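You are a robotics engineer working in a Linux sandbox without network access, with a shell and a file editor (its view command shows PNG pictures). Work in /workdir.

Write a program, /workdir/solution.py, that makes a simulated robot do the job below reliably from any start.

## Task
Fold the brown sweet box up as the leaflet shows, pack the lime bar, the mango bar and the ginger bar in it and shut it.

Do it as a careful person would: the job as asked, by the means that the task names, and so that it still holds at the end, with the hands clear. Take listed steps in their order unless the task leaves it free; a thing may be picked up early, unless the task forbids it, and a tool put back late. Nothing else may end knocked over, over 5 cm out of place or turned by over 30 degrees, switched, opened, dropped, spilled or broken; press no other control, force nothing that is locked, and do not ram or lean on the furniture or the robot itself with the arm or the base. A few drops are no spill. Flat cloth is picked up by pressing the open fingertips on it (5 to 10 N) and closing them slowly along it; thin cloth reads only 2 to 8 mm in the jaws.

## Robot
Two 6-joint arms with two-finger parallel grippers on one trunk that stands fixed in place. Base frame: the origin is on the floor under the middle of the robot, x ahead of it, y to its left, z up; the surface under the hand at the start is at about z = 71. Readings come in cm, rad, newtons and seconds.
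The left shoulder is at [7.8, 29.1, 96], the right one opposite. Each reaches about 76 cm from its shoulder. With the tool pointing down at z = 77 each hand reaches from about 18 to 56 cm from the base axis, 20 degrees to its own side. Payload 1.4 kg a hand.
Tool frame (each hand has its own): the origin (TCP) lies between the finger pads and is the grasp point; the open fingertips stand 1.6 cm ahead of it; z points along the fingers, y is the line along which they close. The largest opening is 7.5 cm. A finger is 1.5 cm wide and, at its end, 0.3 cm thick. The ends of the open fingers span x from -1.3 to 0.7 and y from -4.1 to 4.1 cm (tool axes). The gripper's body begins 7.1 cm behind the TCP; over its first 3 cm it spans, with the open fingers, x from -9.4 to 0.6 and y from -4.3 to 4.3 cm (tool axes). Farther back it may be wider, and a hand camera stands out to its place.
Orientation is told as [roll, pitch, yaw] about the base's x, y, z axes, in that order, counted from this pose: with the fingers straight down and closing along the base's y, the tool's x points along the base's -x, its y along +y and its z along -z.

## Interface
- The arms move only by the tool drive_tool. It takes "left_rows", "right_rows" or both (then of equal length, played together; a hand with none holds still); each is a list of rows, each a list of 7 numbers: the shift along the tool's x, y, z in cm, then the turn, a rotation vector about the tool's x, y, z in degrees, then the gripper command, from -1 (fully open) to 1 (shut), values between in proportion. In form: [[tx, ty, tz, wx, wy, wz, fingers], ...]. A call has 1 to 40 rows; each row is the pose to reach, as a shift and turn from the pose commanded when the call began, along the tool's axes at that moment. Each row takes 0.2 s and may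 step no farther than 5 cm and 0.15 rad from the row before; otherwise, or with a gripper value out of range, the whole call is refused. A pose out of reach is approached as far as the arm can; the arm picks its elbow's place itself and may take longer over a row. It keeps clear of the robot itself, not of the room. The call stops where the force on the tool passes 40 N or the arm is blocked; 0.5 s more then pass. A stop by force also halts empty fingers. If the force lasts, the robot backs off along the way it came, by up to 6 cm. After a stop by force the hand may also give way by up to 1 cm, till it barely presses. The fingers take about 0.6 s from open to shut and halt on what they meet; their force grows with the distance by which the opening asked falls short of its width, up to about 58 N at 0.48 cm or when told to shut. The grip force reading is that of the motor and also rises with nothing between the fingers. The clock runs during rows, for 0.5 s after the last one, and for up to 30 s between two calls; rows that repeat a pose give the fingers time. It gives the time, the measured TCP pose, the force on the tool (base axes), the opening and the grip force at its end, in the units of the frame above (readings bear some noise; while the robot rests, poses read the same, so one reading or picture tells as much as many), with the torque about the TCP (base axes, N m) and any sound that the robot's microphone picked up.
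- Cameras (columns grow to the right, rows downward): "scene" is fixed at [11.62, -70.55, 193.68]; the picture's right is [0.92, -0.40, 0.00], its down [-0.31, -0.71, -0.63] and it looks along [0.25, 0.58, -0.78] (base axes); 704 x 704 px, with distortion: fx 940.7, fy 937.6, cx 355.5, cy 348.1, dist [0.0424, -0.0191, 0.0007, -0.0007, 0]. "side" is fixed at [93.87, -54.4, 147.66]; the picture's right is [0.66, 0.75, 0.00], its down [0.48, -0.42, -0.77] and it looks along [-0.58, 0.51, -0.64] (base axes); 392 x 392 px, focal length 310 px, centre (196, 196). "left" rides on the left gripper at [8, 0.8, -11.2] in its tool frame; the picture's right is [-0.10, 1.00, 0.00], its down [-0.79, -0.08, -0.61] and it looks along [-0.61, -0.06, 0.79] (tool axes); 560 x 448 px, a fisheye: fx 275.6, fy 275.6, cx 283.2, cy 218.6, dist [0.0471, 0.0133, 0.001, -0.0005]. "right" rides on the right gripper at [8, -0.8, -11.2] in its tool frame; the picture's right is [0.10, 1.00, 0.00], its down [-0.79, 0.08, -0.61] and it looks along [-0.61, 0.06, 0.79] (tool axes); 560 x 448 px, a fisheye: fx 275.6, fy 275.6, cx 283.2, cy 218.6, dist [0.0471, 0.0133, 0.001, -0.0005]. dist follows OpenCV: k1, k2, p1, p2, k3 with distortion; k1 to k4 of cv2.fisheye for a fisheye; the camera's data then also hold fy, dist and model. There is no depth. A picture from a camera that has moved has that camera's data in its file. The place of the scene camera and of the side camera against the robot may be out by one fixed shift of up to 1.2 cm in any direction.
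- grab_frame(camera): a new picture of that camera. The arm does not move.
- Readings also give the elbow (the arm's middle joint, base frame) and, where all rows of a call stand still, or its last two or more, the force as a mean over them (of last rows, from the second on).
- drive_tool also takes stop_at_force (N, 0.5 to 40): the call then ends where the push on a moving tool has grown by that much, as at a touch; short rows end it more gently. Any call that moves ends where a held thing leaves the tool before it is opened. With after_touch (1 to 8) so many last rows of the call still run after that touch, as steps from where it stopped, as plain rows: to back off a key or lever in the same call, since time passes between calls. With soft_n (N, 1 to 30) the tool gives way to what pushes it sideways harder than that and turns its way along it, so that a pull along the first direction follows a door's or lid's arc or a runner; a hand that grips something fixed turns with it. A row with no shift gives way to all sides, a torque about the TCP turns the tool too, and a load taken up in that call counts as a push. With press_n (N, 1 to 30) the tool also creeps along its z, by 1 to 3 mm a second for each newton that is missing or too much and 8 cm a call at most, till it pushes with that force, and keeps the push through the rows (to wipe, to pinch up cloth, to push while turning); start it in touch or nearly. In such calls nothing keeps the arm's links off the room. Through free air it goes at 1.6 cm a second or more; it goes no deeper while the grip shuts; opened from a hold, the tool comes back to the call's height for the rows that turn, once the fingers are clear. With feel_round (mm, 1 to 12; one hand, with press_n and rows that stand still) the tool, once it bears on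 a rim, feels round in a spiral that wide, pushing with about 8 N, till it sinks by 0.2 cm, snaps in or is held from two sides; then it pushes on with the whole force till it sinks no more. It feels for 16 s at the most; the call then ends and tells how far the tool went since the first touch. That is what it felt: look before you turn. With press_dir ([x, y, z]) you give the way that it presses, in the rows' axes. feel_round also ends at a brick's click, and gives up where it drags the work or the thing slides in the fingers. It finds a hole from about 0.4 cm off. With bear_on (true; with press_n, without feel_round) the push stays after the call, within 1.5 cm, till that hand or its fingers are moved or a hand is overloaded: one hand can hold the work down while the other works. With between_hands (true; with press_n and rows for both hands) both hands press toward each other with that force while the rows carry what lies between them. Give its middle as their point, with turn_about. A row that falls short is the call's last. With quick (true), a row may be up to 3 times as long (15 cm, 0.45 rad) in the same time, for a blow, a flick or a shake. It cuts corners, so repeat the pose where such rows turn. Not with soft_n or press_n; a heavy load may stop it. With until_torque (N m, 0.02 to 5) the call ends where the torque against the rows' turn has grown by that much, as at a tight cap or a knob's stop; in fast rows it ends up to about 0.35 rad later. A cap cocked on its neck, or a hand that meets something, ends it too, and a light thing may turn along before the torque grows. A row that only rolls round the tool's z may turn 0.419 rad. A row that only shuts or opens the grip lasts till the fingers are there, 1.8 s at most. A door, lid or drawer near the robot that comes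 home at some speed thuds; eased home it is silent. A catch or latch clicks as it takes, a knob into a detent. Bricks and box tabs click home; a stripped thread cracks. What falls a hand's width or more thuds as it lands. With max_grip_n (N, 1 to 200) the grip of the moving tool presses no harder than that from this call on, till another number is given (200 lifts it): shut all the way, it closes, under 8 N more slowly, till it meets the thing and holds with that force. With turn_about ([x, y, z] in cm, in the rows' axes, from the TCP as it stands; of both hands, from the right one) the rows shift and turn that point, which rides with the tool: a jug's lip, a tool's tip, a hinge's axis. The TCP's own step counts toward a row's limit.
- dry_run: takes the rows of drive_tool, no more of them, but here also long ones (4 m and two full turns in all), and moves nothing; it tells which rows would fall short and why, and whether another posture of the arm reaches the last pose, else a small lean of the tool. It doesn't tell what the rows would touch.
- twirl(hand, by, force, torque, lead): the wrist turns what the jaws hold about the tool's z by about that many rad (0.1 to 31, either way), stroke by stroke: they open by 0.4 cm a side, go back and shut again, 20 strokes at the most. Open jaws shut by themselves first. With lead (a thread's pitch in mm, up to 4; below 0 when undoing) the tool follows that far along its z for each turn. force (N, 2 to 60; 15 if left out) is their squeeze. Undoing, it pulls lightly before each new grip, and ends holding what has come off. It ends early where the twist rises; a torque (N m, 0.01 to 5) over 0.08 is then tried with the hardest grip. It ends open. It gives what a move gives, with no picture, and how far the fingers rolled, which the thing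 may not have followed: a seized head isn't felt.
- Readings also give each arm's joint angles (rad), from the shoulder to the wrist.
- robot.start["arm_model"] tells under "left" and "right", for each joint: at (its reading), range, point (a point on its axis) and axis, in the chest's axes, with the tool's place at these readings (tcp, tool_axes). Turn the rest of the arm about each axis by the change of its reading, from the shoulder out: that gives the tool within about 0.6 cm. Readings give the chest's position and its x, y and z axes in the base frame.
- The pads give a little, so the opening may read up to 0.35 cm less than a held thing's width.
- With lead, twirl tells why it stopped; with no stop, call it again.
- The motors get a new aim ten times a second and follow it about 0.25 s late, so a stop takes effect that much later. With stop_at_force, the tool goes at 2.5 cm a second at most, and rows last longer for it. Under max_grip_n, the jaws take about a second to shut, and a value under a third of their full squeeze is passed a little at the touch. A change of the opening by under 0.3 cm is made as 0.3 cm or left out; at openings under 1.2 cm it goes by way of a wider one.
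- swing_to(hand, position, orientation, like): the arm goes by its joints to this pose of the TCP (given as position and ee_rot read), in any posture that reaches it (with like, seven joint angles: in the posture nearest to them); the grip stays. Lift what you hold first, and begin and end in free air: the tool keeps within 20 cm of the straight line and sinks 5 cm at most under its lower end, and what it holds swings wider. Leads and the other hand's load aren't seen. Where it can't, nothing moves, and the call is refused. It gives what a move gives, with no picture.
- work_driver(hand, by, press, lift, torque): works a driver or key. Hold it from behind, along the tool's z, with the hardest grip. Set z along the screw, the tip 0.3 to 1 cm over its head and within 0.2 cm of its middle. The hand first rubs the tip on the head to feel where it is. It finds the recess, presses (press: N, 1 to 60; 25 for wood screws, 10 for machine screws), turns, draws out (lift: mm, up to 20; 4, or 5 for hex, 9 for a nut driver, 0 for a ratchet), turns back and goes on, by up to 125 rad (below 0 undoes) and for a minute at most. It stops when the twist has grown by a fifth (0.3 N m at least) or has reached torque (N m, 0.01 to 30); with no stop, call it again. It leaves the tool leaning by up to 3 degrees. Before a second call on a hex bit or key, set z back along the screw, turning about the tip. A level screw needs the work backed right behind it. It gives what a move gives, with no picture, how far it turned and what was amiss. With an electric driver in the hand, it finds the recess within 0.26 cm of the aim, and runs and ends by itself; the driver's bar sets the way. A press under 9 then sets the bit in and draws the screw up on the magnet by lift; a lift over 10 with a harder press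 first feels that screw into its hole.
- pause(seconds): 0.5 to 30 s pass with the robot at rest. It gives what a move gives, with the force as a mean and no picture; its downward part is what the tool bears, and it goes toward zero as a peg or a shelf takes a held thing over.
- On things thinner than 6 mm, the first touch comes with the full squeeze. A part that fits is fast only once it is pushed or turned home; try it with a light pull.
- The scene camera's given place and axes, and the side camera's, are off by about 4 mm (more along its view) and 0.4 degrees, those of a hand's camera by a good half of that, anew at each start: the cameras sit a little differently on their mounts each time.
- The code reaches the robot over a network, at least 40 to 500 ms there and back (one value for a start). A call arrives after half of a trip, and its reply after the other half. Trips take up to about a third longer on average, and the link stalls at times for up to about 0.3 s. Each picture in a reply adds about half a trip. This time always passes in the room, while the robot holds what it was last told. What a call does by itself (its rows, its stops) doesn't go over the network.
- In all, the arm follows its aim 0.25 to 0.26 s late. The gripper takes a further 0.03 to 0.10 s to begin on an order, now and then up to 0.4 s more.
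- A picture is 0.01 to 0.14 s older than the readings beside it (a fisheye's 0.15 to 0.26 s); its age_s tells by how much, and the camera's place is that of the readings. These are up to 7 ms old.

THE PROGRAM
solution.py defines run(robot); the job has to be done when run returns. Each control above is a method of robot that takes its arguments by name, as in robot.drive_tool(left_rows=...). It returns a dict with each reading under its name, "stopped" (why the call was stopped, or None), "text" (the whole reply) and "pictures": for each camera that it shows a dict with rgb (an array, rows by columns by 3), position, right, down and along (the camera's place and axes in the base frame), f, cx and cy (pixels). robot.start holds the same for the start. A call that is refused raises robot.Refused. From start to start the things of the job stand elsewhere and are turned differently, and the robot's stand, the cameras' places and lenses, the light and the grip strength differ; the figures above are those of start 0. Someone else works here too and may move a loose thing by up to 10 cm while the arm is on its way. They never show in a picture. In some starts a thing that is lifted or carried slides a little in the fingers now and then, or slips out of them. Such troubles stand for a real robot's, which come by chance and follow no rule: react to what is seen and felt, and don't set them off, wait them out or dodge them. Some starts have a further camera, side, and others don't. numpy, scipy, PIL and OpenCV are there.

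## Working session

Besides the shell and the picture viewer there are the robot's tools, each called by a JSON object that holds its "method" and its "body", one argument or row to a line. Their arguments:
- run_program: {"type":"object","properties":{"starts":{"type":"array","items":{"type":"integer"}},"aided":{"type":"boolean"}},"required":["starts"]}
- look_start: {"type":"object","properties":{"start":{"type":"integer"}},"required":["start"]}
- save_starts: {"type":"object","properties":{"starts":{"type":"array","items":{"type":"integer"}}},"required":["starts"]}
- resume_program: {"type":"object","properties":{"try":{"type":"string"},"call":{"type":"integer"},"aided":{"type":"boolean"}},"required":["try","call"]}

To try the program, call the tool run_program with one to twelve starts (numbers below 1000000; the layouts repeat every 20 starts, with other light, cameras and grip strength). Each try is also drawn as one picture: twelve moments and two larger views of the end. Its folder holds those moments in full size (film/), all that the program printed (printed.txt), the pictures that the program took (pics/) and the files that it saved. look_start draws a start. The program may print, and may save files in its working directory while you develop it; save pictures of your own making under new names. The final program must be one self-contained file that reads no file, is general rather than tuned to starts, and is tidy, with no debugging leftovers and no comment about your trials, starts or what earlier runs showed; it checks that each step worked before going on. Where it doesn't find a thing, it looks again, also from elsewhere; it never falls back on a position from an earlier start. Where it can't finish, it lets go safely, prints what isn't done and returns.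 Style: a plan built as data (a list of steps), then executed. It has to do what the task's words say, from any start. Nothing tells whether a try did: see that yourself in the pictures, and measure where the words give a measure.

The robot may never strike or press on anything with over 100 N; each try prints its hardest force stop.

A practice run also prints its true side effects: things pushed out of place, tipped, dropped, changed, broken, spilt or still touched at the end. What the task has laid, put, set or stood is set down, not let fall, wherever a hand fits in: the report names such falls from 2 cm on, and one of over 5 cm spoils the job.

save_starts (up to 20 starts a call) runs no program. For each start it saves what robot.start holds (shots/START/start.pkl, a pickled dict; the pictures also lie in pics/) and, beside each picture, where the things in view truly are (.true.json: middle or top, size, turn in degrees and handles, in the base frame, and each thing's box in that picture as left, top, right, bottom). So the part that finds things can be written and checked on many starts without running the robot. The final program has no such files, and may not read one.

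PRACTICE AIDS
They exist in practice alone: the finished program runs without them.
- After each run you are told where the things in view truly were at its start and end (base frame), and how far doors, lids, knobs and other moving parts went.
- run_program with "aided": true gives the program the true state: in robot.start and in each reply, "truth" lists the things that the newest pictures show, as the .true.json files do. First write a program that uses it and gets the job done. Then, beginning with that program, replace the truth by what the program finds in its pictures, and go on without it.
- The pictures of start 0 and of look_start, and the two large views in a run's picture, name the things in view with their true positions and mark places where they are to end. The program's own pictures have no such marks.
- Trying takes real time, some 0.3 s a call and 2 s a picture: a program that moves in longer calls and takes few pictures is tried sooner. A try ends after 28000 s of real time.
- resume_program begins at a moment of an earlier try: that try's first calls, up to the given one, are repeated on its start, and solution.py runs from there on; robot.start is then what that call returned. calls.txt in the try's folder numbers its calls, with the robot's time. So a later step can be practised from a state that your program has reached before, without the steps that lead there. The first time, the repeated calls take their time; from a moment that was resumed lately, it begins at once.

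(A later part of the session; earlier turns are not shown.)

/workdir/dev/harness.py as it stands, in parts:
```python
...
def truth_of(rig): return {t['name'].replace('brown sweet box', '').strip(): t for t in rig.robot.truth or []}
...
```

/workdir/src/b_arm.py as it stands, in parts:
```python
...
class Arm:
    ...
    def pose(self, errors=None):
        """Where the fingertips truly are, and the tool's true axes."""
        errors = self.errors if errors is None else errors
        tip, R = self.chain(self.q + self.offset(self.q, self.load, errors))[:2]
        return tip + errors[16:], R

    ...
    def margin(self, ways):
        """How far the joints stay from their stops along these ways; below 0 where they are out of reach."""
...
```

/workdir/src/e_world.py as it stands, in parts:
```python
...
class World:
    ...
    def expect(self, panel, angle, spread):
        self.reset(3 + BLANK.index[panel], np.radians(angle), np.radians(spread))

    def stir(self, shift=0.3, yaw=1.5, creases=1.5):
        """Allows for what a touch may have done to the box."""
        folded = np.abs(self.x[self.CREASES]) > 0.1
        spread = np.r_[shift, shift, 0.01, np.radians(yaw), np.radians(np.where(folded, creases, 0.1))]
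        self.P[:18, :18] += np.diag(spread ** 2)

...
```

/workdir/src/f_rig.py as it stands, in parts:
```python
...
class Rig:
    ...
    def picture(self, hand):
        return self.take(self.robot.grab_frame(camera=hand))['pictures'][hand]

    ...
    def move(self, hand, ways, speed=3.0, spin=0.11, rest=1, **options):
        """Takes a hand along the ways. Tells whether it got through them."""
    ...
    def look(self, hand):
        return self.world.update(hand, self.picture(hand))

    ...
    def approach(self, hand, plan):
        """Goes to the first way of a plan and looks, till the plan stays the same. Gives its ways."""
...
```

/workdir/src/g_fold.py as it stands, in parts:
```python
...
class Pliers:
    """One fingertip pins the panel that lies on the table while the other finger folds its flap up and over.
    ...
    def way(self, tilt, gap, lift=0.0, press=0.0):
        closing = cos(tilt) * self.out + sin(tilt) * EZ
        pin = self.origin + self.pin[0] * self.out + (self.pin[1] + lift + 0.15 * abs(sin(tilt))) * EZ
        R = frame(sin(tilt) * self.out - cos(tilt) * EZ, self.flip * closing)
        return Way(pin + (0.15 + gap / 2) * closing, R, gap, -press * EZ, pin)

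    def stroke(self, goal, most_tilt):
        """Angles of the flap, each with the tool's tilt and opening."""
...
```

```bash
cd /workdir && cat src/d_fit.py src/e_world.py
```

```text
# ---------------------------------------------------------------- fitting the box to a picture

class View:
    """A picture of a hand camera. Points are given in the camera's axes."""

    def __init__(self, picture):
        self.picture = picture
        self.rgb = cv2.GaussianBlur(picture['rgb'].astype(np.float32), (0, 0), 0.7)
        red, green, blue = cv2.split(cv2.GaussianBlur(self.rgb, (0, 0), 0.8) + 3)
        warm, yellow = np.log(red / green), np.log(green / blue)
        card = (warm > 0.02) & (warm < 0.42) & (yellow > 0.17) & (yellow > 0.95 * warm)
        level = np.percentile(red[card], 70) if card.sum() > 2000 else 150
        blocked = (red < 0.42 * level) & (yellow + warm < 0.4) | (red < 0.2 * level)
        self.card = (card & (red > 0.2 * level)).astype(np.float32)
        self.free = 1 - blocked.astype(np.float32)
        self.tan = (self.rgb[..., 1] - 0.55 * self.rgb[..., 2]).clip(0) + 0.06 * level

    def project(self, points):
        p, k = self.picture, self.picture['dist']
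        radius = np.hypot(points[..., 0], points[..., 1]) + 1e-9
        angle = np.arctan2(radius, points[..., 2]).clip(0, 1.45)
        a2 = angle * angle
        scale = angle * (1 + a2 * (k[0] + a2 * (k[1] + a2 * (k[2] + a2 * k[3])))) / radius
        return points[..., :2] * scale[..., None] * (p['f'], p.get('fy', p['f'])) + (p['cx'], p['cy'])

    @staticmethod
    def read(image, pixels):
        flat = pixels.reshape(len(pixels), -1, 2).astype(np.float32)
        return cv2.remap(image, flat, None, cv2.INTER_LINEAR).reshape(pixels.shape[:-1])


class Edges:
    """The edges of the box that a view should show, each as a step from card to something darker."""

    def __init__(self, view, R0, t0, angles, panels=None):
        B = BLANK
        R, t = B.fold(R0, t0, angles)
        pick = np.arange(len(B.owner)) if panels is None else np.flatnonzero(panels[B.owner])
        owner, crease = B.owner[pick], B.crease[pick]
        middle = np.einsum('nij,nj->ni', R[owner], B.points[pick]) + t[owner]
        out = np.einsum('nij,nj->ni', R[owner], B.normals[pick])
        ray = unit(middle)
        face = R[owner, :, 2] * -np.sign((R[owner, :, 2] * ray).sum(1))[:, None]
        along = cross(out, face)
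        aside = unit(cross(ray, along))
        aside *= np.sign((aside * (out - 0.05 * face)).sum(1))[:, None]
        face_seen, cut_seen = (aside * out).sum(1), -(aside * face).sum(1) * ~crease
        near = middle + HALF_CARD * np.where(crease[:, None], aside, face)
        far = middle - HALF_CARD * face
        ahead = B.depth(R, t, np.vstack([near - 0.1 * aside, near + 0.4 * aside, far + 0.15 * aside]),
                        np.r_[owner, np.where(crease, -1, owner), owner]).reshape(3, -1)
        outline = np.isinf(ahead[1])
        first = (ahead[0] < 0.3) & (face_seen > 0.08) & (outline | (cut_seen > 0.25) & (ahead[1] < 0.3))
        second = (cut_seen > 0.4) & np.isfinite(ahead[2]) & (ahead[2] < -0.3)
        keep = np.r_[np.flatnonzero(first), np.flatnonzero(second)]
        points, aside = np.vstack([near[first], far[second]]), np.vstack([aside[first], -aside[second]])
        pixels = view.project(points)
        inside = (np.abs(pixels - (280, 224)) < (274, 218)).all(1) & (unit(points)[:, 2] > 0.5)
        self.outline = np.r_[outline[first], np.zeros(second.sum(), bool)][inside]
        self.edge = np.r_[B.edge[pick][first], 200 + B.edge[pick][second]][inside]
        keep, aside = keep[inside], aside[inside]
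        self.points, self.pixels, self.owner, self.aside = points[inside], pixels[inside], owner[keep], aside
        self.along = (view.project(self.points + 0.02 * along[keep]) - self.pixels) / 0.02
        self.normal = unit(self.along[:, ::-1] * (1, -1))
        scale = ((view.project(self.points + 0.02 * aside) - self.pixels) * self.normal).sum(1) / 0.02
        self.normal *= np.sign(scale)[:, None]
        self.scale = np.abs(scale)
        self.weight = np.minimum(1, np.linalg.norm(self.along, axis=1) / 8)
        self.view, self.R, self.t = view, R, t

    def jacobian(self):
        """Pixels across each edge for a shift and a turn of the box, in its axes, and for each crease."""
        B, R, t = BLANK, self.R, self.t
        force = self.aside * self.scale[:, None]
        axes = np.einsum('kij,kj->ki', R, B.axis)[1:]
        pivots = (np.einsum('kij,kj->ki', R, B.pivot) + t)[1:]
        moment = cross(self.points, force)
        creases = (moment @ axes.T - force @ cross(axes, pivots).T) * B.below[1:, self.owner].T
        return np.hstack([force @ R[0], cross(self.points - t[0], force) @ R[0], creases])

    def search(self, reach, count=4):
        """The strongest steps across each edge: their offsets and strengths, and whether the edge is in sight."""
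        view, offsets = self.view, np.arange(-2 * reach - 6, 2 * reach + 11) / 2
        line = self.pixels[:, None] + offsets[:, None] * self.normal[:, None]
        tan = sum(view.read(view.tan, line + k * self.along[:, None]) for k in (-0.2, -0.1, 0, 0.1, 0.2))
        card, free = view.read(view.card, line), view.read(view.free, line)
        inner, outer = tan[:, 3:-11], tan[:, 7:-7]
        step = (inner - outer) / (inner + outer + 1e-3)
        rise = inner - outer
        before, here, after = rise[:, :-2], rise[:, 1:-1], rise[:, 2:]
        strength = ((step[:, 1:-1] - 0.025) / 0.09).clip(0, 1.3) * (here >= before) * (here > after)
        strength *= card[:, 1:-15] * np.maximum(free[:, 15:-1], free[:, 12:-4])
        place = offsets[6:-10] + 0.25 * (before - after) / np.minimum(before - 2 * here + after, -1e-6)
        best = np.argsort(-strength * (1 - 0.3 * np.abs(offsets[6:-10]) / reach), 1)[:, :count]
        middle = 2 * reach + 6
        in_sight = free[:, middle - 5] * np.maximum(free[:, middle + 9], free[:, middle + 6]) > 0.5
        strength = np.take_along_axis(strength, best, 1)
        return np.take_along_axis(place, best, 1) * (strength > 0), strength, in_sight

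    def support(self, width=1.3):
        """How well the picture bears out each edge, from 0 to 1, and whether it is in sight."""
        if len(self.pixels) == 0:
            return np.zeros(0), np.zeros(0, bool)
        place, strength, in_sight = self.search(4, 2)
        return (strength.clip(0, 1) * np.exp(-0.5 * (place / width) ** 2)).max(1), in_sight

    def score(self, width=1.3):
        support, in_sight = self.support(width)
        return float((self.weight * in_sight * (support - np.where(self.outline, 0.4, 0.25))).sum())


class Fit:
    """The box in a view. Its unknowns are a shift, a turn and the creases' angles, counted from a first guess."""

    def __init__(self, view, R0, t0, angles, spread):
        self.view, self.R0, self.t0, self.angles0 = view, R0, t0, angles
        self.spread, self.prior = spread, np.linalg.inv(spread)
        self.x = np.zeros(len(spread))
        self.information = np.zeros_like(spread)

    def state(self, x=None):
        x = self.x if x is None else x
        return self.R0 @ exp_rot(x[3:6]), self.t0 + self.R0 @ x[:3], self.angles0 + np.r_[0, np.degrees(x[6:])]

    def edges(self, x=None, panels=None):
        return Edges(self.view, *self.state(x), panels)

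    def refine(self, spread, panels=None, tries=1):
        """Pulls the edges onto the steps that lie within the given spread, from several beginnings."""
        edges = self.edges(panels=panels)
        if len(edges.pixels) < 10:
            return
        J = edges.jacobian()
        wide = np.sqrt(np.einsum('ni,ij,nj->n', J, spread, J))
        place, strength, _ = edges.search(int(np.clip(2.5 * np.percentile(wide, 85), 4, 40)))
        share = edges.weight / (1 + np.bincount(edges.edge)[edges.edge] / 5)
        noise = 0.25 + 0.015 * edges.scale
        d = np.random.default_rng(0).standard_normal((tries, len(spread))) @ np.linalg.cholesky(spread).T
        d[0] = 0
        first = np.clip(np.median(wide) / (2 if tries > 1 else 1), 1.5, 7)
        for width in np.r_[np.geomspace(first, 1.0, 7), 0.8]:
            miss = place - (d @ J.T)[..., None]
            liking = strength * np.exp(-0.5 * (miss / width) ** 2)
            miss = np.take_along_axis(miss, liking.argmax(2)[..., None], 2)[..., 0]
            liking = liking.max(2).clip(0, 1)
            w = liking * share / (noise ** 2 + (width - 0.8) ** 2)
            information = (J.T * w[:, None]) @ J
            pull = (w * miss) @ J - (self.x + d) @ self.prior
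            d += np.linalg.solve(information + self.prior, pull[..., None])[..., 0]
        cost = np.einsum('mi,ij,mj->m', self.x + d, self.prior, self.x + d)
        best = np.argmax(liking @ edges.weight - 0.5 * cost)
        self.x, self.information = self.x + d[best], information[best]

    def left_over(self):
        return np.linalg.inv(self.information + self.prior)

    def swing(self, panel):
        """Tries all likely angles of one crease."""
        k = 5 + panel
        sigma, trials = np.sqrt(self.spread[k, k]), []
        for angle in np.radians(np.arange(-15, 180, 1.5) - self.angles0[panel]):
            if abs(angle) < 4 * sigma:
                x = self.x.copy()
                x[k] = angle
                trials.append((self.edges(x, BLANK.below[panel]).score(1.8) - 0.3 * (angle / sigma) ** 2, angle))
        self.x[k] = max(trials, default=(0, 0))[1]

    def places(self):
        """The likeliest places of the box on the table, far round the first guess."""
        edges = self.edges()
        R, t, angles = self.state()
        flat_R, flat_t = BLANK.fold(np.eye(3), np.zeros(3), angles)
        pick = np.flatnonzero(~BLANK.crease | (angles[BLANK.owner] > 30))[::3]
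        owner = BLANK.owner[pick]
        points = np.einsum('nij,nj->ni', flat_R[owner], BLANK.points[pick]) + flat_t[owner]
        along = np.einsum('nij,nj->ni', flat_R[owner], cross(EZ, BLANK.normals[pick]))
        shifts = np.array([(x, y, 0) for x in np.arange(-14, 14.1) for y in np.arange(-14, 14.1)])
        tan, found = cv2.GaussianBlur(self.view.tan * (0.7 + 0.3 * self.view.card), (0, 0), 1.5), []
        for yaw in np.arange(-44, 45, 4.0):
            Q = R @ turn(EZ, yaw)
            aside = unit(cross(points @ Q.T + t, along @ Q.T))
            aside *= np.sign((aside * (np.einsum('nij,nj->ni', flat_R[owner], BLANK.normals[pick]) @ Q.T)).sum(1))[:, None]
            outline = np.isinf(BLANK.depth(Q @ flat_R, flat_t @ Q.T + t, points @ Q.T + t + 0.8 * aside, -1))
            where = (points @ Q.T)[outline] + (t + shifts @ R.T)[:, None]
            inner, outer = (self.view.project(where + k * aside[outline]) for k in (-0.8, 0.8))
            a, b = self.view.read(tan, inner), self.view.read(tan, outer)
            step = np.tanh(8 * (a - b) / (a + b + 1e-3))
            in_sight = self.view.read(self.view.free, inner) * self.view.read(self.view.free, outer)
            score = (in_sight * (np.minimum(step, self.view.read(self.view.card, inner)) - 0.3)).sum(1)
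            found += [(score[i], np.r_[shifts[i], 0, 0, np.radians(yaw)]) for i in np.argsort(-score)[:3]]
        best = []
        for _, x in sorted(found, key=lambda item: -item[0]):
            if len(best) < 4 and all(np.abs((x - y) * (1, 1, 1, 1, 1, 16)).max() > 1.5 for y in best):
                best.append(x)
        return best

    def solve(self):
        """Fits the panels that are well known first, then finds the others. Gives the share of the outline seen."""
        loose = [i for i in range(1, len(BLANK.names)) if self.spread[5 + i, 5 + i] > np.radians(4) ** 2]
        firm = ~BLANK.below[loose].any(0)
        self.refine(self.spread, firm, tries=40)
        if loose:
            self.refine(4 * self.left_over(), firm)
        for panel in loose + (loose if len(loose) > 1 else []):
            self.swing(panel)
        near = self.left_over() * 4
        near = np.linalg.inv(np.linalg.inv(near) + np.diag([0] * 6 + [np.radians(2.5) ** -2] * (len(near) - 6)))
        self.refine(near, tries=12)
        self.refine(self.left_over())
        edges = self.edges()
        support, in_sight = edges.support()
        weight = edges.weight * in_sight * edges.outline
        self.seen, self.share = weight.sum(), (weight * support).sum() / (weight.sum() + 5)
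        self.merit = (weight * (support - 0.4)).sum()
        return self


# ---------------------------------------------------------------- what is known of the box and the arms

class World:
    """A Kalman filter over the box's place (x, y, z, yaw), its creases and the errors of both arms."""

    CREASES = slice(4, 18)
    ERRORS = {'left': slice(18, 37), 'right': slice(37, 56)}

    def __init__(self, arms):
        self.arms = arms
        self.x = np.r_[46, 14, 72.5, 0, np.zeros(14), arms['left'].errors, arms['right'].errors]
        self.P = np.diag(np.r_[10, 10, 1, 0.5, [0.004] * 14, Arm.SPREAD, Arm.SPREAD] ** 2)
        self.placed = False

    @property
    def origin(self):
        return self.x[:3]

    @property
    def yaw(self):
        return np.degrees(self.x[3])

    @property
    def axes(self):
        return turn(EZ, self.yaw)

    def at(self, x, y, z):
        return self.origin + self.axes @ (x, y, z)

    def local(self, point):
        return (point - self.origin) @ self.axes

    def angle(self, panel):
        return np.degrees(self.x[3 + BLANK.index[panel]])

    def doubt(self, panel):
        k = 3 + BLANK.index[panel]
        return np.degrees(np.sqrt(self.P[k, k]))

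    def panels(self):
        return BLANK.fold(self.axes, self.origin, np.r_[0, np.degrees(self.x[self.CREASES])])

    def top(self):
        """The height of the box's highest corner."""
        return max((outline @ R.T + t)[:, 2].max() for outline, R, t in zip(BLANK.outline, *self.panels()))

    def reset(self, k, value, spread):
        self.x[k] = value
        self.P[k, :] = self.P[:, k] = 0
        self.P[k, k] = spread ** 2

    def expect(self, panel, angle, spread):
        self.reset(3 + BLANK.index[panel], np.radians(angle), np.radians(spread))

    def stir(self, shift=0.3, yaw=1.5, creases=1.5):
        """Allows for what a touch may have done to the box."""
        folded = np.abs(self.x[self.CREASES]) > 0.1
        spread = np.r_[shift, shift, 0.01, np.radians(yaw), np.radians(np.where(folded, creases, 0.1))]
        self.P[:18, :18] += np.diag(spread ** 2)

    def seen_from(self, hand, x):
        """The box's axes, origin and creases in the axes of a hand's camera."""
        R, t = self.arms[hand].camera(x[self.ERRORS[hand]])
        return R.T @ exp_rot(EZ * x[3]), R.T @ (x[:3] - t), np.r_[0, np.degrees(x[self.CREASES])]

    @staticmethod
    def between(a, b):
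        return np.r_[(b[1] - a[1]) @ a[0], log_rot(a[0].T @ b[0]), np.radians(b[2] - a[2])[1:]]

    def linear(self, hand, x):
        """What a camera should see, how that depends on the state, and what no state explains."""
        seen, H = self.seen_from(hand, x), np.zeros((20, len(x)))
        H[6:, self.CREASES] = np.eye(14)
        for k in np.r_[0:4, self.ERRORS[hand]]:
            H[:, k] = self.between(seen, self.seen_from(hand, x + 1e-5 * (np.arange(len(x)) == k))) / 1e-5
        tips = (np.array([0, 0, 14.0]) - seen[1]) @ seen[0]
        lever = np.eye(20)
        lever[:3, 3:6] = cross(tips, np.eye(3)).T
        noise = lever @ np.diag(np.r_[[0.06] * 3, [0.003] * 3, [0.008] * 14] ** 2) @ lever.T
        return seen, H, noise

    def fit(self, hand, view):
        """Finds the box in a view, near where it should be or else far round there."""
        seen, H, noise = self.linear(hand, self.x)
        best = Fit(view, *seen, H @ self.P @ H.T + 4 * noise).solve() if self.placed else None
        if best is not None and best.share > 0.72:
            return best, False
        P = self.P.copy()
        P[:4, :] = P[:, :4] = 0
        P[:4, :4] = np.diag(np.array([0.8, 0.8, 1.0 if not self.placed else 0.15, 0.05]) ** 2)
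        spread = H @ P @ H.T + 9 * noise
        guess = Fit(view, *seen, spread)
        fits = [Fit(view, *guess.state(np.r_[x, np.zeros(14)]), spread).solve() for x in guess.places()]
        found = max(fits, key=lambda fit: fit.merit)
        return (found, True) if best is None or found.merit > best.merit + 4 else (best, False)

    def update(self, hand, picture):
        """Learns from a picture. Tells whether the box was seen in it."""
        fit, moved = self.fit(hand, View(picture))
        if fit.share < 0.62 or fit.seen < (50 if moved else 25):
            return False
        if moved:
            for k, spread in ((0, 10), (1, 10), (3, 0.5)):
                self.reset(k, self.x[k], spread)
        x, prior = self.x.copy(), np.linalg.inv(self.P)
        for _ in range(4 if moved else 2):
            seen, H, noise = self.linear(hand, x)
            information = np.linalg.solve(np.eye(20) + fit.information @ noise, fit.information)
            P = np.linalg.inv(prior + H.T @ information @ H)
            x = x + P @ (H.T @ information @ self.between(seen, fit.state()) + prior @ (self.x - x))
        self.x, self.P, self.placed = x, (P + P.T) / 2, True
        for name, arm in self.arms.items():
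            arm.errors = x[self.ERRORS[name]].copy()
        return True
```

```bash
cd /workdir && cat src/f_rig.py src/g_fold.py dev/harness.py dev/mk.py dev/x2.py dev/lib.py dev/pics.py dev/mock.py
```

```text
# ---------------------------------------------------------------- moving and looking

class Rig:
    """Moves the hands in true coordinates and keeps the filter up to date."""

    def __init__(self, robot):
        self.robot = robot
        self.arms = {hand: Arm(robot.start, hand) for hand in HANDS}
        self.world = World(self.arms)
        self.heard = ''

    def take(self, reply):
        for arm in self.arms.values():
            arm.read(reply)
        return reply

    def wait(self, seconds):
        self.take(self.robot.pause(seconds=seconds))

    def picture(self, hand):
        return self.take(self.robot.grab_frame(camera=hand))['pictures'][hand]

    def here(self, hand):
        arm = self.arms[hand]
        return Way(*arm.aimed()[1:], arm.gap)

    def track(self, arm, ways, speed, spin):
        """The joint commands, openings, expected readings and loads, row by row."""
        true, tip, R = arm.aimed()
        last, rows = (arm.aim + arm.load / STIFFNESS, arm.gap, arm.aim, arm.load), []
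        for way in ways:
            count = int(np.linalg.norm(way.tip - tip) / 3) + 1 if way.straight else 1
            spun, gap, load = log_rot(way.R @ R.T), last[1], last[3]
            for s in np.arange(1, count + 1) / count:
                part = Way(tip + s * (way.tip - tip), exp_rot(s * spun) @ R, 0, way.force)
                part.at = part.tip + way.at - way.tip
                true, aim, wanted, miss = arm.plan(part, true if way.straight else arm.seed(way.tip))
                if miss > 0.5:
                    raise Failed(f'the {arm.name} hand cannot reach {np.round(part.tip)}')
                wanted = load + s * (wanted - load)
                goal = (aim + wanted / STIFFNESS, gap + s * (way.gap - gap), aim, wanted)
                rows += self.between(arm, last, goal, speed, spin)
                last = goal
            tip, R = way.tip, way.R
        aim = arm.aim
        for k, row in enumerate(rows):
            arm.drag, aim = np.clip(arm.drag + (row[2] - aim) / np.radians(0.3), -1, 1), row[2]
            rows[k] = (row[0] + arm.drag * FRICTION - SAG, *row[1:])
        return rows

    @staticmethod
    def between(arm, a, b, speed, spin):
        poses = [arm.chain(a[0] + s * (b[0] - a[0]))[:2] for s in np.linspace(0, 1, 7)]
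        steps = [max(np.linalg.norm(p[0] - o[0]) / speed, np.linalg.norm(log_rot(p[1] @ o[1].T)) / spin)
                 for o, p in zip(poses, poses[1:])]
        count = int(6 * max(steps)) + 1
        return [tuple(u + (v - u) * s for u, v in zip(a, b)) for s in np.arange(1, count + 1) / count]

    def move(self, hand, ways, speed=3.0, spin=0.11, rest=1, **options):
        """Takes a hand along the ways. Tells whether it got through them."""
        arm = self.arms[hand]
        rows = self.track(arm, ways, speed, spin)
        rows += rows[-1:] * rest
        for first in range(0, len(rows), 40):
            tip0, R0 = arm.chain(arm.command)[:2]
            sent = []
            for command, gap, _, _ in rows[first:first + 40]:
                tip, R = arm.chain(command)[:2]
                shift = (tip - TIP * R[:, 2] - tip0 + TIP * R0[:, 2]) @ R0
                grip = np.clip(1 - 2 * gap / OPEN, -1, 1)
                sent.append([float(v) for v in (*shift, *np.degrees(log_rot(R0.T @ R)), grip)])
            reply = self.take(self.robot.drive_tool(**{hand + '_rows': sent}, **options))
            self.heard += reply['text']
            arm.command, arm.gap, arm.aim, arm.load = rows[first:first + 40][-1]
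            if reply['stopped'] or any('out of reach' in key for key in reply):
                arm.command, arm.aim, arm.load = arm.q.copy(), arm.q.copy(), np.zeros(6)
                return False
        return True

    def travel(self, hand, way):
        """Takes a hand to a pose over the top of the box."""
        arm, here = self.arms[hand], self.here(hand)
        clear = max(self.world.top(), self.world.origin[2] + 2.6) + 1.5
        if np.linalg.norm((way.tip - here.tip)[:2]) < 2 and np.linalg.norm(log_rot(way.R @ here.R.T)) < 0.2:
            return self.move(hand, [way])
        for height in clear + np.arange(0, 13, 3):
            up, over = (w.moved(EZ * max(0, height - w.tip[2]), force=(0, 0, 0)) for w in (here, way))
            a, b = arm.plan(up, arm.aimed()[0])[0], arm.plan(over, arm.seed(over.tip))[0]
            poses = [arm.chain(a + s * (b - a))[:2] for s in np.linspace(0, 1, 12)]
            if min((HAND_POINTS @ R.T + tip)[:, 2].min() for tip, R in poses) + arm.errors[18] > clear - 1.2:
                break
        over.straight = False
        return self.move(hand, [up, over, way])

    def look(self, hand):
        return self.world.update(hand, self.picture(hand))

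    def survey(self, hand):
        """Looks for the box from above, from one place after another."""
        arm = self.arms[hand]
        for x, y, height, roll in ((0, 3, 17, 0), (-4, -6, 20, 35), (-4, 10, 20, -35), (-8, 2, 24, 0)):
            middle = self.world.origin + (x, y, 0)
            azimuth = heading(middle - arm.points[0])
            reach = min(np.linalg.norm((middle - arm.points[0])[:2]) - 6, 44)
            tip = np.r_[arm.points[0, :2] + reach * np.array([cos(azimuth), sin(azimuth)]), middle[2] + height]
            tip[2] = max(tip[2], self.world.top() + 3)
            self.travel(hand, Way(tip, leaning(azimuth, 0, roll), OPEN))
            if self.look(hand):
                return
        raise Failed('the box is not to be seen')

    def approach(self, hand, plan):
        """Goes to the first way of a plan and looks, till the plan stays the same. Gives its ways."""
        for _ in range(5):
            first = plan()[0]
            self.travel(hand, first)
            if not self.look(hand):
                self.survey(hand)
                continue
            ways = plan()
            if np.linalg.norm(ways[0].tip - first.tip) < 2 and np.linalg.norm(log_rot(ways[0].R @ first.R.T)) < 0.15:
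                return ways
        raise Failed('the box does not stay where it is seen')


# ---------------------------------------------------------------- folding a flap with one hand

KEPT = 0.59


class Pliers:
    """One fingertip pins the panel that lies on the table while the other finger folds its flap up and over.

    Points are (u, z) across the crease: u runs from the crease out along the flat flap.
    """

    PIN_FORCE = 15

    def __init__(self, world, panel, length, along, flip, shift=0.0):
        i = BLANK.index[panel]
        self.out = world.axes @ BLANK.out[i]
        self.origin = world.at(*(BLANK.pivot[i] + along * BLANK.axis[i] + shift * BLANK.out[i]))
        self.length, self.flip, self.start = length, flip, max(0.0, world.angle(panel))
        self.pin = np.array([-min(OPEN - 0.75 - self.face(self.start, 1)[-1, 0], length + 0.7), HALF_CARD])

    def face(self, angle, side):
        """Points on the flap's outer (1) or inner (-1) face."""
        radius = np.linspace(0, self.length, 60)[:, None]
        return radius * (cos(angle), sin(angle)) + side * HALF_CARD * np.array([sin(angle), -cos(angle)])

    def way(self, tilt, gap, lift=0.0, press=0.0):
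        closing = cos(tilt) * self.out + sin(tilt) * EZ
        pin = self.origin + self.pin[0] * self.out + (self.pin[1] + lift + 0.15 * abs(sin(tilt))) * EZ
        R = frame(sin(tilt) * self.out - cos(tilt) * EZ, self.flip * closing)
        return Way(pin + (0.15 + gap / 2) * closing, R, gap, -press * EZ, pin)

    def stroke(self, goal, most_tilt):
        """Angles of the flap, each with the tool's tilt and opening."""
        tilt = -np.degrees(0.3 / (self.length - self.pin[0])) * (self.start < 8)
        edge = self.face(self.start, 1)[-1] - self.pin
        depth = edge @ (-sin(tilt), cos(tilt))
        steps, widest = [], tilt
        for angle in np.linspace(self.start, goal, int((goal - self.start) / 2.5) + 2):
            outer, inner = self.face(angle, 1) - self.pin, self.face(angle, -1) - self.pin
            widest = max(widest, heading(outer[-1]) - np.degrees(np.arcsin(min(1, depth / np.linalg.norm(outer[-1])))))
            if widest > most_tilt and angle - most_tilt < 45:
                break
            midway = heading(outer[32])
            rolled = max(widest, min(1.2 * (angle - max(self.start, 45)), midway))
            tilt = min(rolled, most_tilt, midway + max(0, 95 - angle))
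            closing, up = np.array([cos(tilt), sin(tilt)]), np.array([-sin(tilt), cos(tilt)])
            if (inner @ closing).min() < 0.4:
                break
            steps.append((angle, tilt, (outer[outer @ up > min(0, depth) - 0.02] @ closing).max() - 0.15))
        return steps

    def ways(self, steps, height):
        """Hover, touch and press; lift by the edge; push over; let go."""
        (_, tilt, gap), force = steps[0], self.PIN_FORCE
        wide = min(gap + 0.5, OPEN)
        down = [self.way(tilt, wide, height), self.way(tilt, wide, 0.8), self.way(tilt, wide, -0.3),
                self.way(tilt, wide, 0, force)]
        lift = [self.way(t, g, 0, force) for a, t, g in steps if a - t < 60]
        for way in lift:
            way.gap -= 0.45
        push = [self.way(t, g, 0, force) for a, t, g in steps if a - t >= 60]
        rest = KEPT * steps[-1][0]
        free = min(OPEN, self.face(rest, 1)[-1, 0] - self.pin[0] + 1.5)
        back = [self.way(t, g + 0.2, 0, force) for a, t, g in steps[::-4] if a > max(rest, 95)]
        away = [self.way(steps[-1][1] / 2, free, 0, force), self.way(2, free, 0, 5), self.way(2, free, 0.5),
                self.way(2, free, self.length * sin(rest + 10) + 1.8)]
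        return down, lift, push, back + away


def plan_pliers(rig, hand, panel, length, rest, places, shift):
    """The most effective stroke that the arm can reach."""
    world, arm = rig.world, rig.arms[hand]
    goal = min(max(rest / KEPT, world.angle(panel) + 5), 176)
    for most_tilt in (40, 33, 27, 22, 18):
        options = []
        for along in places:
            for flip in (1, -1):
                pliers = Pliers(world, panel, length, along, flip, shift)
                steps = pliers.stroke(goal, most_tilt)
                parts = pliers.ways(steps, length * sin(min(pliers.start + 10, 90)) + 1.5)
                stroke = parts[1] + parts[2]
                room = arm.margin([parts[0][0], parts[0][-1]] + stroke[::6] + stroke[-1:])
                same = (parts[0][0].R[:, 0] @ rig.here(hand).R[:, 0])
                options.append((min(room, 0.15) + 0.05 * same - 0.01 * abs(along), room, steps, parts))
        options = [option for option in options if option[1] > 0.03]
        if options:
            return max(options, key=lambda option: option[0])[2:]
    raise Failed(f'the {panel} is out of reach')


def fold_flap(rig, hand, panel, length, rest, places=(0, -2.5, 2.5), shift=0.0):
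    """Folds a flap, stroke by stroke, so far that it springs back to the angle `rest`."""
    world, aim = rig.world, rest + 2
    for _ in range(8):
        def plan():
            return plan_pliers(rig, hand, panel, length, aim, places, shift)
        rig.approach(hand, lambda: plan()[1][0])
        if world.angle(panel) >= rest - 2:
            return
        steps, (down, lift, push, away) = plan()
        print('     stroke', np.array(steps[0]), np.array(steps[-1]), len(lift), len(push))  # DEV
        rig.move(hand, down[:2], max_grip_n=8)
        rig.move(hand, down[2:], speed=0.8)
        where(rig, hand, 'pressed')  # DEV
        if lift:
            rig.move(hand, lift[:1], rest=5)
            where(rig, hand, 'closed')  # DEV
            rig.move(hand, lift[1:], spin=0.07, rest=0)
            where(rig, hand, 'lifted')  # DEV
        if push:
            rig.move(hand, push, spin=0.07, max_grip_n=20)
            where(rig, hand, 'pushed')  # DEV
        peek(rig, hand, panel)  # DEV
        rig.wait(5)
        rig.move(hand, away, speed=1.5, max_grip_n=20)
        world.stir()
        world.expect(panel, KEPT * steps[-1][0], 20)
    raise Failed(f'the {panel} does not stay folded')


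# ================= dev harness
import pickle, base64, time, zlib
np.set_printoptions(precision=2, suppress=True, linewidth=170)
class Proxy:
    def __init__(s, robot, n0):
        s.r, s.n, s.log, s.start, s.Refused, s.truth = robot, n0, [], robot.start, robot.Refused, robot.start.get('truth')
    def __getattr__(s, name):
        f = getattr(s.r, name)
        def call(**k):
            r = f(**k); s.n += 1; s.t = r.get('time_s')
            if r.get('truth'): s.truth = r['truth']
            s.log.append((s.n, name, k, {a: b for a, b in r.items() if a not in ('pictures', 'text')}))
            odd = [f'{a}={str(r[a])[:90]}' for a in r if not a.startswith(('left_', 'right_', 'chest')) and a not in ('stopped', 'text', 'time_s', 'truth', 'pictures', 'taken') and 'allow' not in a and 'stop' not in a]
            if r.get('stopped') or odd: print(f'   #{s.n}', r.get('stopped') or '', *odd)
            return r
        return call
def short(n): return ''.join(w[0] for w in n.split()) if ' ' in n else n
def truth_of(rig): return {t['name'].replace('brown sweet box', '').strip(): t for t in rig.robot.truth or []}
LOOKS = []
_update = World.update
def _upd(self, hand, picture):
    rig = RIG[0]; rob = rig.robot
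    LOOKS.append((rob.n, hand, pickle.dumps(self), rob.truth))
    _fit = World.fit; got = []
    def fit(s, h, v): got.append(_fit(s, h, v)); return got[-1]
    World.fit = fit
    try: ok = _update(self, hand, picture)
    finally: World.fit = _fit
    f, moved = got[-1]; T = truth_of(rig); b = T.get(''); out = []
    for n in BLANK.names[1:]:
        a, t = self.angle(n), T.get(n, {}).get('now')
        if abs(a) > 2 or (t and abs(t) > 2):
            if VERBOSE or self.doubt(n) > 3 or (t is not None and abs(t - a) > 2.5) or abs(a - LAST.get(n, 0)) > 3:
                out.append(f"{short(n)} {a:.0f}" + (f"~{self.doubt(n):.0f}" if self.doubt(n) > 2 else '') + (f"/{t:.0f}" if t is not None else ''))
        LAST[n] = a
    e = '' if not b else f" err({self.x[0]-b['centre'][0]:.1f} {self.x[1]-b['centre'][1]:.1f} {self.x[2]-b['centre'][2]:.1f} {self.yaw-b['yaw']:.0f} t{b.get('tilt')})"
    print(f"  #{rob.n} {hand[0]} {'' if ok else 'NOT SEEN '}{'WIDE ' if moved else ''}{f.share:.2f}/{f.seen:.0f} box {self.x[0]:.1f} {self.x[1]:.1f} {self.yaw:.0f}{e}", *out)
    return ok
World.update = _upd
RIG, LAST, VERBOSE, SNAPS = [None], {}, False, {}
def snap(rig, name):
    rob = rig.robot; rig.robot = None; rig.heard = ''
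    SNAPS[rob.n] = (name, pickle.dumps(rig.__dict__)); rig.robot = rob
    print(f'== {name} @{rob.n} t={getattr(rob, "t", 0) if "t" in rob.__dict__ else 0}')
def begin(robot):
    if STATE:
        n, blob = STATE; rig = Rig.__new__(Rig); rig.__dict__.update(Loader(io.BytesIO(zlib.decompress(base64.b64decode(blob)))).load()); rig.robot = Proxy(robot, n)
    else: rig = Rig(Proxy(robot, 0))
    RIG[0] = rig; return rig
import io, sys, types
class Loader(pickle.Unpickler):
    def find_class(s, m, n): return globals()[n] if n in ('Arm', 'World', 'Way', 'Rig') else super().find_class(m, n)
_m = types.ModuleType('boxdev'); sys.modules['boxdev'] = _m
for _c in (Arm, World, Way, Rig): _c.__module__ = 'boxdev'; setattr(_m, _c.__name__, _c)
def finish():
    pickle.dump(dict(log=RIG[0].robot.log, looks=LOOKS, snaps=SNAPS, moves=MOVES), open('dev.pkl', 'wb'))
MOVES = []
_move = Rig.move
def _mv(self, hand, ways, *a, **k):
    arm = self.arms[hand]; q0, c0 = arm.q.copy(), arm.command.copy(); r = _move(self, hand, ways, *a, **k)
    MOVES.append(dict(n=self.robot.n, hand=hand, q0=q0, c0=c0, q=arm.q.copy(), c=arm.command.copy(), aim=arm.aim.copy(), load=arm.load.copy(), g=arm.weight(arm.q), ok=r)); return r
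Rig.move = _mv
def where(rig, hand, tag=''):
    tip, R = rig.arms[hand].pose(); w = rig.world; a = rig.arms[hand]
    print(f'    {tag} {hand[0]} tip', w.local(tip), 'z', R[:, 2] @ w.axes, 'dq', np.degrees(a.q - a.aim).round(1), 'gap', a.opening)
def run(robot):
    import contextlib, traceback
    with open('out.txt', 'w', buffering=1) as f, contextlib.redirect_stdout(f):
        rig = begin(robot)
        try: main(rig)
        except Exception: traceback.print_exc(limit=-3, file=f)
        finally: finish()
def peek(rig, hand, *panels):
    rig.picture(hand); T = truth_of(rig)
    print(f'    #{rig.robot.n} true', {short(n): t['now'] for n, t in T.items() if abs(t.get('now', 0)) > 1.5 and (not panels or n in panels or abs(t['now'] - rig.world.angle(n)) > 4)})
#!/usr/bin/env python3
"""mk.py exp.py [RUN CALL] ; env LIMIT"""
import sys,glob,pickle,base64,zlib,os,py_compile
os.chdir('/workdir')
s=''.join(open(f).read() for f in sorted(glob.glob('src/*.py')))
state=None
if len(sys.argv)>2:
    d=pickle.load(open(glob.glob(f'runs/{sys.argv[2]}*/dev.pkl')[0],'rb')); n=int(sys.argv[3]); name,blob=d['snaps'][n]
    state=(n,base64.b64encode(zlib.compress(blob)).decode(),); s+=f'\nFROM={name!r}\n'
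else: s+='\nFROM=None\n'
s+=f'STATE={state!r}\n'+open('dev/harness.py').read()+open(sys.argv[1]).read()+'\n'+open('dev/guard.py').read().replace('LIMIT_S',os.environ.get('LIMIT','600'))
open('solution.py','w').write(s); py_compile.compile('solution.py',doraise=True)
def main(rig):
    w=rig.world
    w.update('left',rig.robot.start['pictures']['left']); rig.survey('left')
    snap(rig,'side')
    fold_flap(rig,'left','left side',4.73,80)
    snap(rig,'done')
import sys,glob,json,pickle,time,os
sys.path.insert(0,'/workdir/dev')
from util import *
for f in sorted(glob.glob('/workdir/src/*.py')): exec(compile(open(f).read(),f,'exec'))
np.set_printoptions(precision=2,suppress=True,linewidth=170)
def draw(fit,s=1.5,text=''):
    e=fit.edges(); im=cv2.resize(fit.view.picture['rgb'],None,fx=s,fy=s,interpolation=cv2.INTER_CUBIC)
    sup,ins=e.support()
    for u,a,b,o in zip(e.pixels,sup,ins,e.outline):
        c=(0,0,255) if not b else ((0,255,0) if o else (0,255,255)) if a>0.4 else ((255,0,0) if o else (255,0,255))
        cv2.circle(im,tuple(int(v) for v in ((u+0.5)*s-0.5)*16),24,c,-1,cv2.LINE_AA,4)
    cv2.putText(im,text,(5,im.shape[0]-10),0,0.55,(255,255,0),1,cv2.LINE_AA); return im
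def sheet(ims,n,out='/workdir/v/a.png'):
    ims=list(ims); ims+=[ims[0]*0]*(-len(ims)%n)
    Image.fromarray(np.vstack([np.hstack(ims[k:k+n]) for k in range(0,len(ims),n)])).save(out)
def camR(p):
    u,_,v=np.linalg.svd(np.column_stack([p['right'],p['down'],p['along']])); return u@v
def loose_prior(Rb,tb,sp=1.2,sr=0.06):
    # camera error about a point 14 cm ahead of it
    c=Rb.T@(np.array([0,0,14.])-tb); M=np.eye(6); M[:3,3:]=np.array([cross(c,e) for e in np.eye(3)]).T
    S=np.eye(20)*np.radians(0.3)**2; S[:6,:6]=M@np.diag([sp**2]*3+[sr**2]*3)@M.T; return S
import io,types
class Loader(pickle.Unpickler):
    def find_class(s,m,n): return globals()[n] if m=='boxdev' else super().find_class(m,n)
def unp(b): return Loader(io.BytesIO(b)).load()
def rundir(run=None): return sorted(glob.glob(f'/workdir/runs/{run or ""}*'))[-1]
def load_run(run=None):
    r=rundir(run); d=pickle.load(open(r+'/dev.pkl','rb')); g=[n for n,name,k,_ in d['log'] if name=='grab_frame']
    f=[p for p in sorted(glob.glob(r+'/pics/*.png')) if not os.path.basename(p).startswith('000')]
    d['pic']=dict(zip(g,f[-len(g):] if g else [])); d['dir']=r; return d
"""pics.py RUN n,n,n [crop x0,y0,x1,y1] [cols] [scale] [fit]"""
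exec(open('/workdir/dev/lib.py').read())
d=load_run(sys.argv[1] if sys.argv[1]!='-' else None); o=dict(a.split('=') for a in sys.argv[3:]); ims=[]; s=float(o.get('s',1)); c=[int(v) for v in o.get('c','0,0,560,448').split(',')]
for n in map(int,sys.argv[2].split(',')):
    p=load_pic(d['pic'][n]); L=[l for l in d['looks'] if l[0]==n]
    if L and o.get('fit'):
        w=unp(L[0][2]); f,_=w.fit(L[0][1],View(p)); im=draw(f,s); print(n,round(f.share,2),round(f.seen),f.state()[2].round())
    else: im=cv2.resize(p['rgb'],None,fx=s,fy=s,interpolation=cv2.INTER_CUBIC)
    if p['rgb'].shape[0]!=448: im=cv2.resize(im,(int(560*s),int(448*s)))
    im=im[int(c[1]*s):int(c[3]*s),int(c[0]*s):int(c[2]*s)].copy(); cv2.putText(im,str(n),(4,18),0,0.6,(255,255,0),2); ims.append(im)
sheet(ims,int(o.get('n',min(3,len(ims)))))
# kinematic dry test of planning code (no pictures): returns a rig with the box at a pose
exec(open('/workdir/dev/lib.py').read())
class FakeRobot:
    def __init__(s,st): s.start=load_start(st)
def fake(st=1,x=48,y=18,yaw=-6,**ang):
    rig=Rig(FakeRobot(st)); rig.world.x[:4]=x,y,73.15,np.radians(yaw)
    for k,v in ang.items(): rig.world.expect(k.replace('_',' '),v,1)
    return rig
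```

View /workdir/start0/pics/000_scene.png

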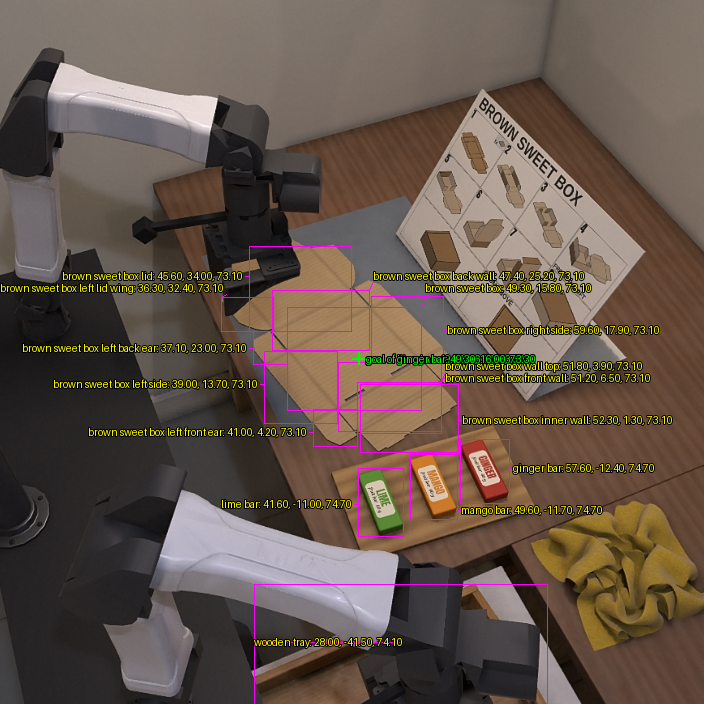

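```bash
cd /workdir && cat runs/025_start1/out.txt | head -60; ls runs/025_start1 runs/025_start1/pics | head -60; cat dev/guard.py
```

```text
  #0 l WIDE 0.95/173 box 46.9 17.5 -8 err(-1.6 -0.9 -0.6 -2 t0)
  #2 l 0.96/211 box 46.7 17.9 -6 err(-1.8 -0.5 -0.4 0 t0)
== side @2 t=None
  #4 l 0.83/81 box 46.8 17.8 -6 err(-1.7 -0.6 -0.1 -0 t0)
     stroke [ 0.   -2.55  6.61] [57.08 38.41  5.87] 24 0
    pressed l tip [-10.    -0.08  -0.08] z [ 0.04 -0.   -1.  ] dq [ 0.   0.2 -0.   0.3 -0.2  0.5] gap 7.16
    closed l tip [-9.91 -0.11 -0.07] z [ 0.02 -0.   -1.  ] dq [ 0.1  0.4 -0.6  1.5 -0.2  0.5] gap 6.24
    lifted l tip [-7.42  0.13  1.46] z [-0.57  0.01 -0.82] dq [-0.1 -0.7  0.8 -4.1  0.6 -1.8] gap 5.21
    #9 true {}
  #13 l 0.90/100 box 48.0 17.5 -7 err(-1.7 -0.6 -0.1 -0 t0)
  #15 l 0.91/92 box 48.0 17.5 -7 err(-1.7 -0.6 -0.2 -0 t0)
     stroke [ 0.   -2.55  6.61] [49.64 32.85  6.04] 21 0
    pressed l tip [-10.06  -0.19  -0.11] z [ 0.03 -0.   -1.  ] dq [ 0.2  0.3 -0.3  0.6 -0.2  0.1] gap 7.03
    closed l tip [-9.87 -0.17 -0.1 ] z [ 0.03 -0.01 -1.  ] dq [ 0.1  0.3 -0.2  0.7 -0.4  0. ] gap 6.34
    lifted l tip [-9.11  0.08  1.63] z [-0.55  0.01 -0.83] dq [ 0.1  0.6 -0.   0.2  0.4  0.3] gap 5.56
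    #20 true {}
  #24 l 0.91/99 box 47.9 17.5 -7 err(-1.8 -0.6 -0.2 -0 t0)
  #26 l 0.89/79 box 47.9 17.4 -7 err(-1.8 -0.7 -0.2 -0 t0)
     stroke [ 0.   -2.55  6.61] [49.64 32.85  6.04] 21 0
    pressed l tip [-9.98 -0.12 -0.12] z [ 0.03 -0.   -1.  ] dq [ 0.1  0.4 -0.4  0.6 -0.3  0.4] gap 7.06
    closed l tip [-9.83 -0.06 -0.11] z [ 0.03 -0.01 -1.  ] dq [-0.1  0.5 -0.5  1.  -0.4  0.3] gap 6.36
    lifted l tip [-8.96  0.19  1.52] z [-0.54  0.01 -0.84] dq [-0.1  0.1  0.9 -1.   0.4  0.2] gap 5.42
    #31 true {}
  #35 l 0.91/104 box 47.8 17.5 -8 err(-1.7 -0.6 -0.2 0 t0)
  #37 l 0.90/84 box 47.8 17.5 -8 err(-1.7 -0.6 -0.2 0 t0)
     stroke [ 0.   -2.55  6.61] [49.64 32.85  6.04] 21 0
    pressed l tip [-9.86 -0.03 -0.09] z [ 0.04 -0.   -1.  ] dq [ 0.   0.3 -0.3  0.4 -0.1  0.9] gap 7.03
    closed l tip [-9.83  0.05 -0.11] z [ 0.03  0.   -1.  ] dq [-0.1  0.3 -0.3  0.8 -0.1  0.2] gap 6.32
    lifted l tip [-9.06  0.29  1.64] z [-0.55  0.01 -0.83] dq [-0.2  0.4  0.3 -0.1  0.5  0.1] gap 5.75
    #42 true {}
  #46 l 0.89/103 box 47.7 17.5 -8 err(-1.7 -0.6 -0.2 0 t0)
  #48 l 0.88/83 box 47.6 17.5 -8 err(-1.8 -0.6 -0.2 0 t0)
     stroke [ 0.1  -2.55  6.61] [49.7  32.83  6.04] 21 0
    pressed l tip [-10.06  -0.09  -0.11] z [ 0.03 -0.01 -1.  ] dq [-0.   0.2 -0.   0.3 -0.4  0.3] gap 7.03
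    closed l tip [-9.87 -0.02 -0.1 ] z [ 0.03 -0.01 -1.  ] dq [-0.2  0.2 -0.   0.5 -0.4  0.1] gap 6.28
    lifted l tip [-9.04  0.21  1.59] z [-0.55  0.   -0.83] dq [-0.2  0.4  0.3 -0.2  0.3  0.1] gap 5.5
    #53 true {}
  #57 l 0.90/102 box 47.5 17.5 -8 err(-1.7 -0.7 -0.2 0 t0)
  #59 l 0.82/78 box 47.5 17.5 -8 err(-1.7 -0.7 -0.1 0 t0)
     stroke [ 0.64 -2.55  6.6 ] [50.05 32.68  6.03] 21 0
    pressed l tip [-9.96 -0.11 -0.1 ] z [ 0.03 -0.   -1.  ] dq [ 0.   0.3 -0.3  0.5 -0.3  0.5] gap 7.06
    closed l tip [-9.8  -0.05 -0.11] z [ 0.03 -0.   -1.  ] dq [-0.   0.3 -0.1  0.5 -0.3  0.5] gap 6.34
    lifted l tip [-9.1   0.22  1.58] z [-0.55  0.01 -0.84] dq [-0.1  0.4  0.4 -0.2  0.6  0.1] gap 5.42
    #64 true {'ls': 3.6}
  #68 l 0.90/90 box 47.5 17.6 -8 err(-1.8 -0.6 -0.1 0 t0)
  #70 l 0.83/83 box 47.5 17.6 -8 err(-1.8 -0.6 -0.1 0 t0)
     stroke [ 2.79 -2.55  6.6 ] [52.31 32.7   5.97] 21 0
    pressed l tip [-9.96 -0.19 -0.1 ] z [ 0.03 -0.01 -1.  ] dq [ 0.1  0.4 -0.4  0.6 -0.4  0.6] gap 7.06
    closed l tip [-9.77 -0.12 -0.08] z [ 0.03 -0.   -1.  ] dq [ 0.1  0.3 -0.3  0.6 -0.3  0.4] gap 6.32
    lifted l tip [-9.11  0.26  1.57] z [-0.55  0.01 -0.83] dq [-0.1  0.6  0.1  0.1  0.5  0.2] gap 5.44
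    #75 true {'ls': 3.3}
  #79 l 0.89/95 box 47.6 17.6 -8 err(-1.8 -0.6 -0.1 -0 t0)
  #81 l 0.81/77 box 47.6 17.5 -8 err(-1.8 -0.7 -0.1 -0 t0)
     stroke [ 2.96 -2.55  6.6 ] [52.42 32.64  5.97] 21 0
    pressed l tip [-10.06  -0.04  -0.1 ] z [ 0.03 -0.   -1.  ] dq [-0.   0.3 -0.2  0.6 -0.2  0.1] gap 7.1
    closed l tip [-9.87 -0.1  -0.09] z [ 0.03 -0.   -1.  ] dq [ 0.1  0.4 -0.4  0.9 -0.1  0.1] gap 6.28
    lifted l tip [-9.15  0.26  1.58] z [-0.55  0.01 -0.83] dq [-0.1  0.6  0.1  0.2  0.5 -0.1] gap 5.46
    #86 true {'ls': 4.5}
Traceback (most recent call last):
  File "solution.py", line 979, in run
runs/025_start1:
calls.txt
dev.pkl
film
film.png
out.txt
pics
printed.txt
solution.py

runs/025_start1/pics:
000_left.json
000_left.png
000_right.json
000_right.png
000_scene.json
000_scene.png
000_side.json
000_side.png
002_left.json
002_left.png
005_left.json
005_left.png
012_left.json
012_left.png
018_left.json
018_left.png
020_left.json
020_left.png
027_left.json
027_left.png
033_left.json
033_left.png
035_left.json
035_left.png
042_left.json
042_left.png
048_left.json
048_left.png
050_left.json
050_left.png
057_left.json
057_left.png
062_left.json
062_left.png
065_left.json
065_left.png
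071_left.json
071_left.png
076_left.json
076_left.png
079_left.json
079_left.png
085_left.json
085_left.png
090_left.json
090_left.png
092_left.json
092_left.png
098_left.json
def _guarded(inner, wall=LIMIT_S):
    def run(robot):
        import threading, os, sys, traceback, time
        main = threading.get_ident(); t0 = time.time()
        def stop():
            print('WATCHDOG'); traceback.print_stack(sys._current_frames()[main], file=sys.stdout); sys.stdout.flush(); os._exit(3)
        t = threading.Timer(wall, stop); t.daemon = True; t.start()
        try: inner(robot)
        finally: t.cancel(); print('real s', round(time.time() - t0), 'cpu', round(time.process_time()))
    return run
run = _guarded(run)
```

```bash
cd /workdir && cat > dev/x3.py <<'EOF'
def tell(rig,hand,tag,P,panel):
    rig.picture(hand); T=truth_of(rig); a=rig.arms[hand]; tip,R=a.pose(); c=R[:,1]*np.sign(R[:,1]@P.out)
    inner,outer=tip-c*a.opening/2-P.origin,tip+c*a.opening/2-P.origin
    r=[l for l in rig.robot.log if hand+'_gripper_force' in l[3]][-1][3]
    print(f"   #{rig.robot.n} {tag} tilt {np.degrees(np.arcsin(c[2])):.1f} in({inner@P.out:.2f} {inner[2]:.2f}) out({outer@P.out:.2f} {outer[2]:.2f}) gap {a.opening:.2f} F {r[hand+'_gripper_force']} flap {T.get(panel,{}).get('now')}")
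def trial(rig,hand,panel,L,N,grip,over,extra,tilts,along=0):
    w=rig.world
    def mk(): return Pliers(w,panel,L,along,FLIP)
    rig.approach(hand,lambda:[mk().way(0,7.1,2.3)])
    P=mk(); print('trial',N,grip,over,extra,'pin',P.pin)
    steps=P.stroke(60,40); t0,g0=steps[0][1]+over,steps[0][2]
    rig.move(hand,[P.way(t0,g0+.5,.8)],max_grip_n=grip)
    rig.move(hand,[P.way(t0,g0+.5,-.3),P.way(t0,g0+.5,0,N)],speed=0.8); tell(rig,hand,'pressed',P,panel)
    def wy(t,g):
        x=P.way(t,g,0,N); x.gap=max(0,g-extra); return x
    rig.move(hand,[wy(t0,g0)],rest=6); tell(rig,hand,'closed',P,panel)
    S=np.array(steps)
    for t in tilts:
        rig.move(hand,[wy(t,np.interp(t,S[:,1],S[:,2]))],spin=0.04); tell(rig,hand,f'want {np.interp(t,S[:,1],S[:,0]):.0f}',P,panel)
    rig.move(hand,[P.way(tilts[-1]/2,7.3,0,N),P.way(2,7.3,0,5),P.way(2,7.3,.5),P.way(2,7.3,4)],speed=1.5,max_grip_n=20)
    w.stir(); w.expect(panel,8,10)
FLIP=1
def main(rig):
    global FLIP
    w=rig.world
    FLIP=max((1,-1),key=lambda f:rig.arms['left'].margin([Pliers(w,'left side',4.73,0,f).way(t,7,0,15) for t in (0,25)]))
    trial(rig,'left','left side',4.73,15,8,0,1.5,(0,2,4,7,10,14))
    trial(rig,'left','left side',4.73,20,6,0,7,(0,2,4,7,10,14,20))
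    rig.look('left')
EOF
dev/mk.py dev/x3.py 025 2; ls runs/025_start1
```

```text
calls.txt
dev.pkl
film
film.png
out.txt
pics
printed.txt
solution.py
```

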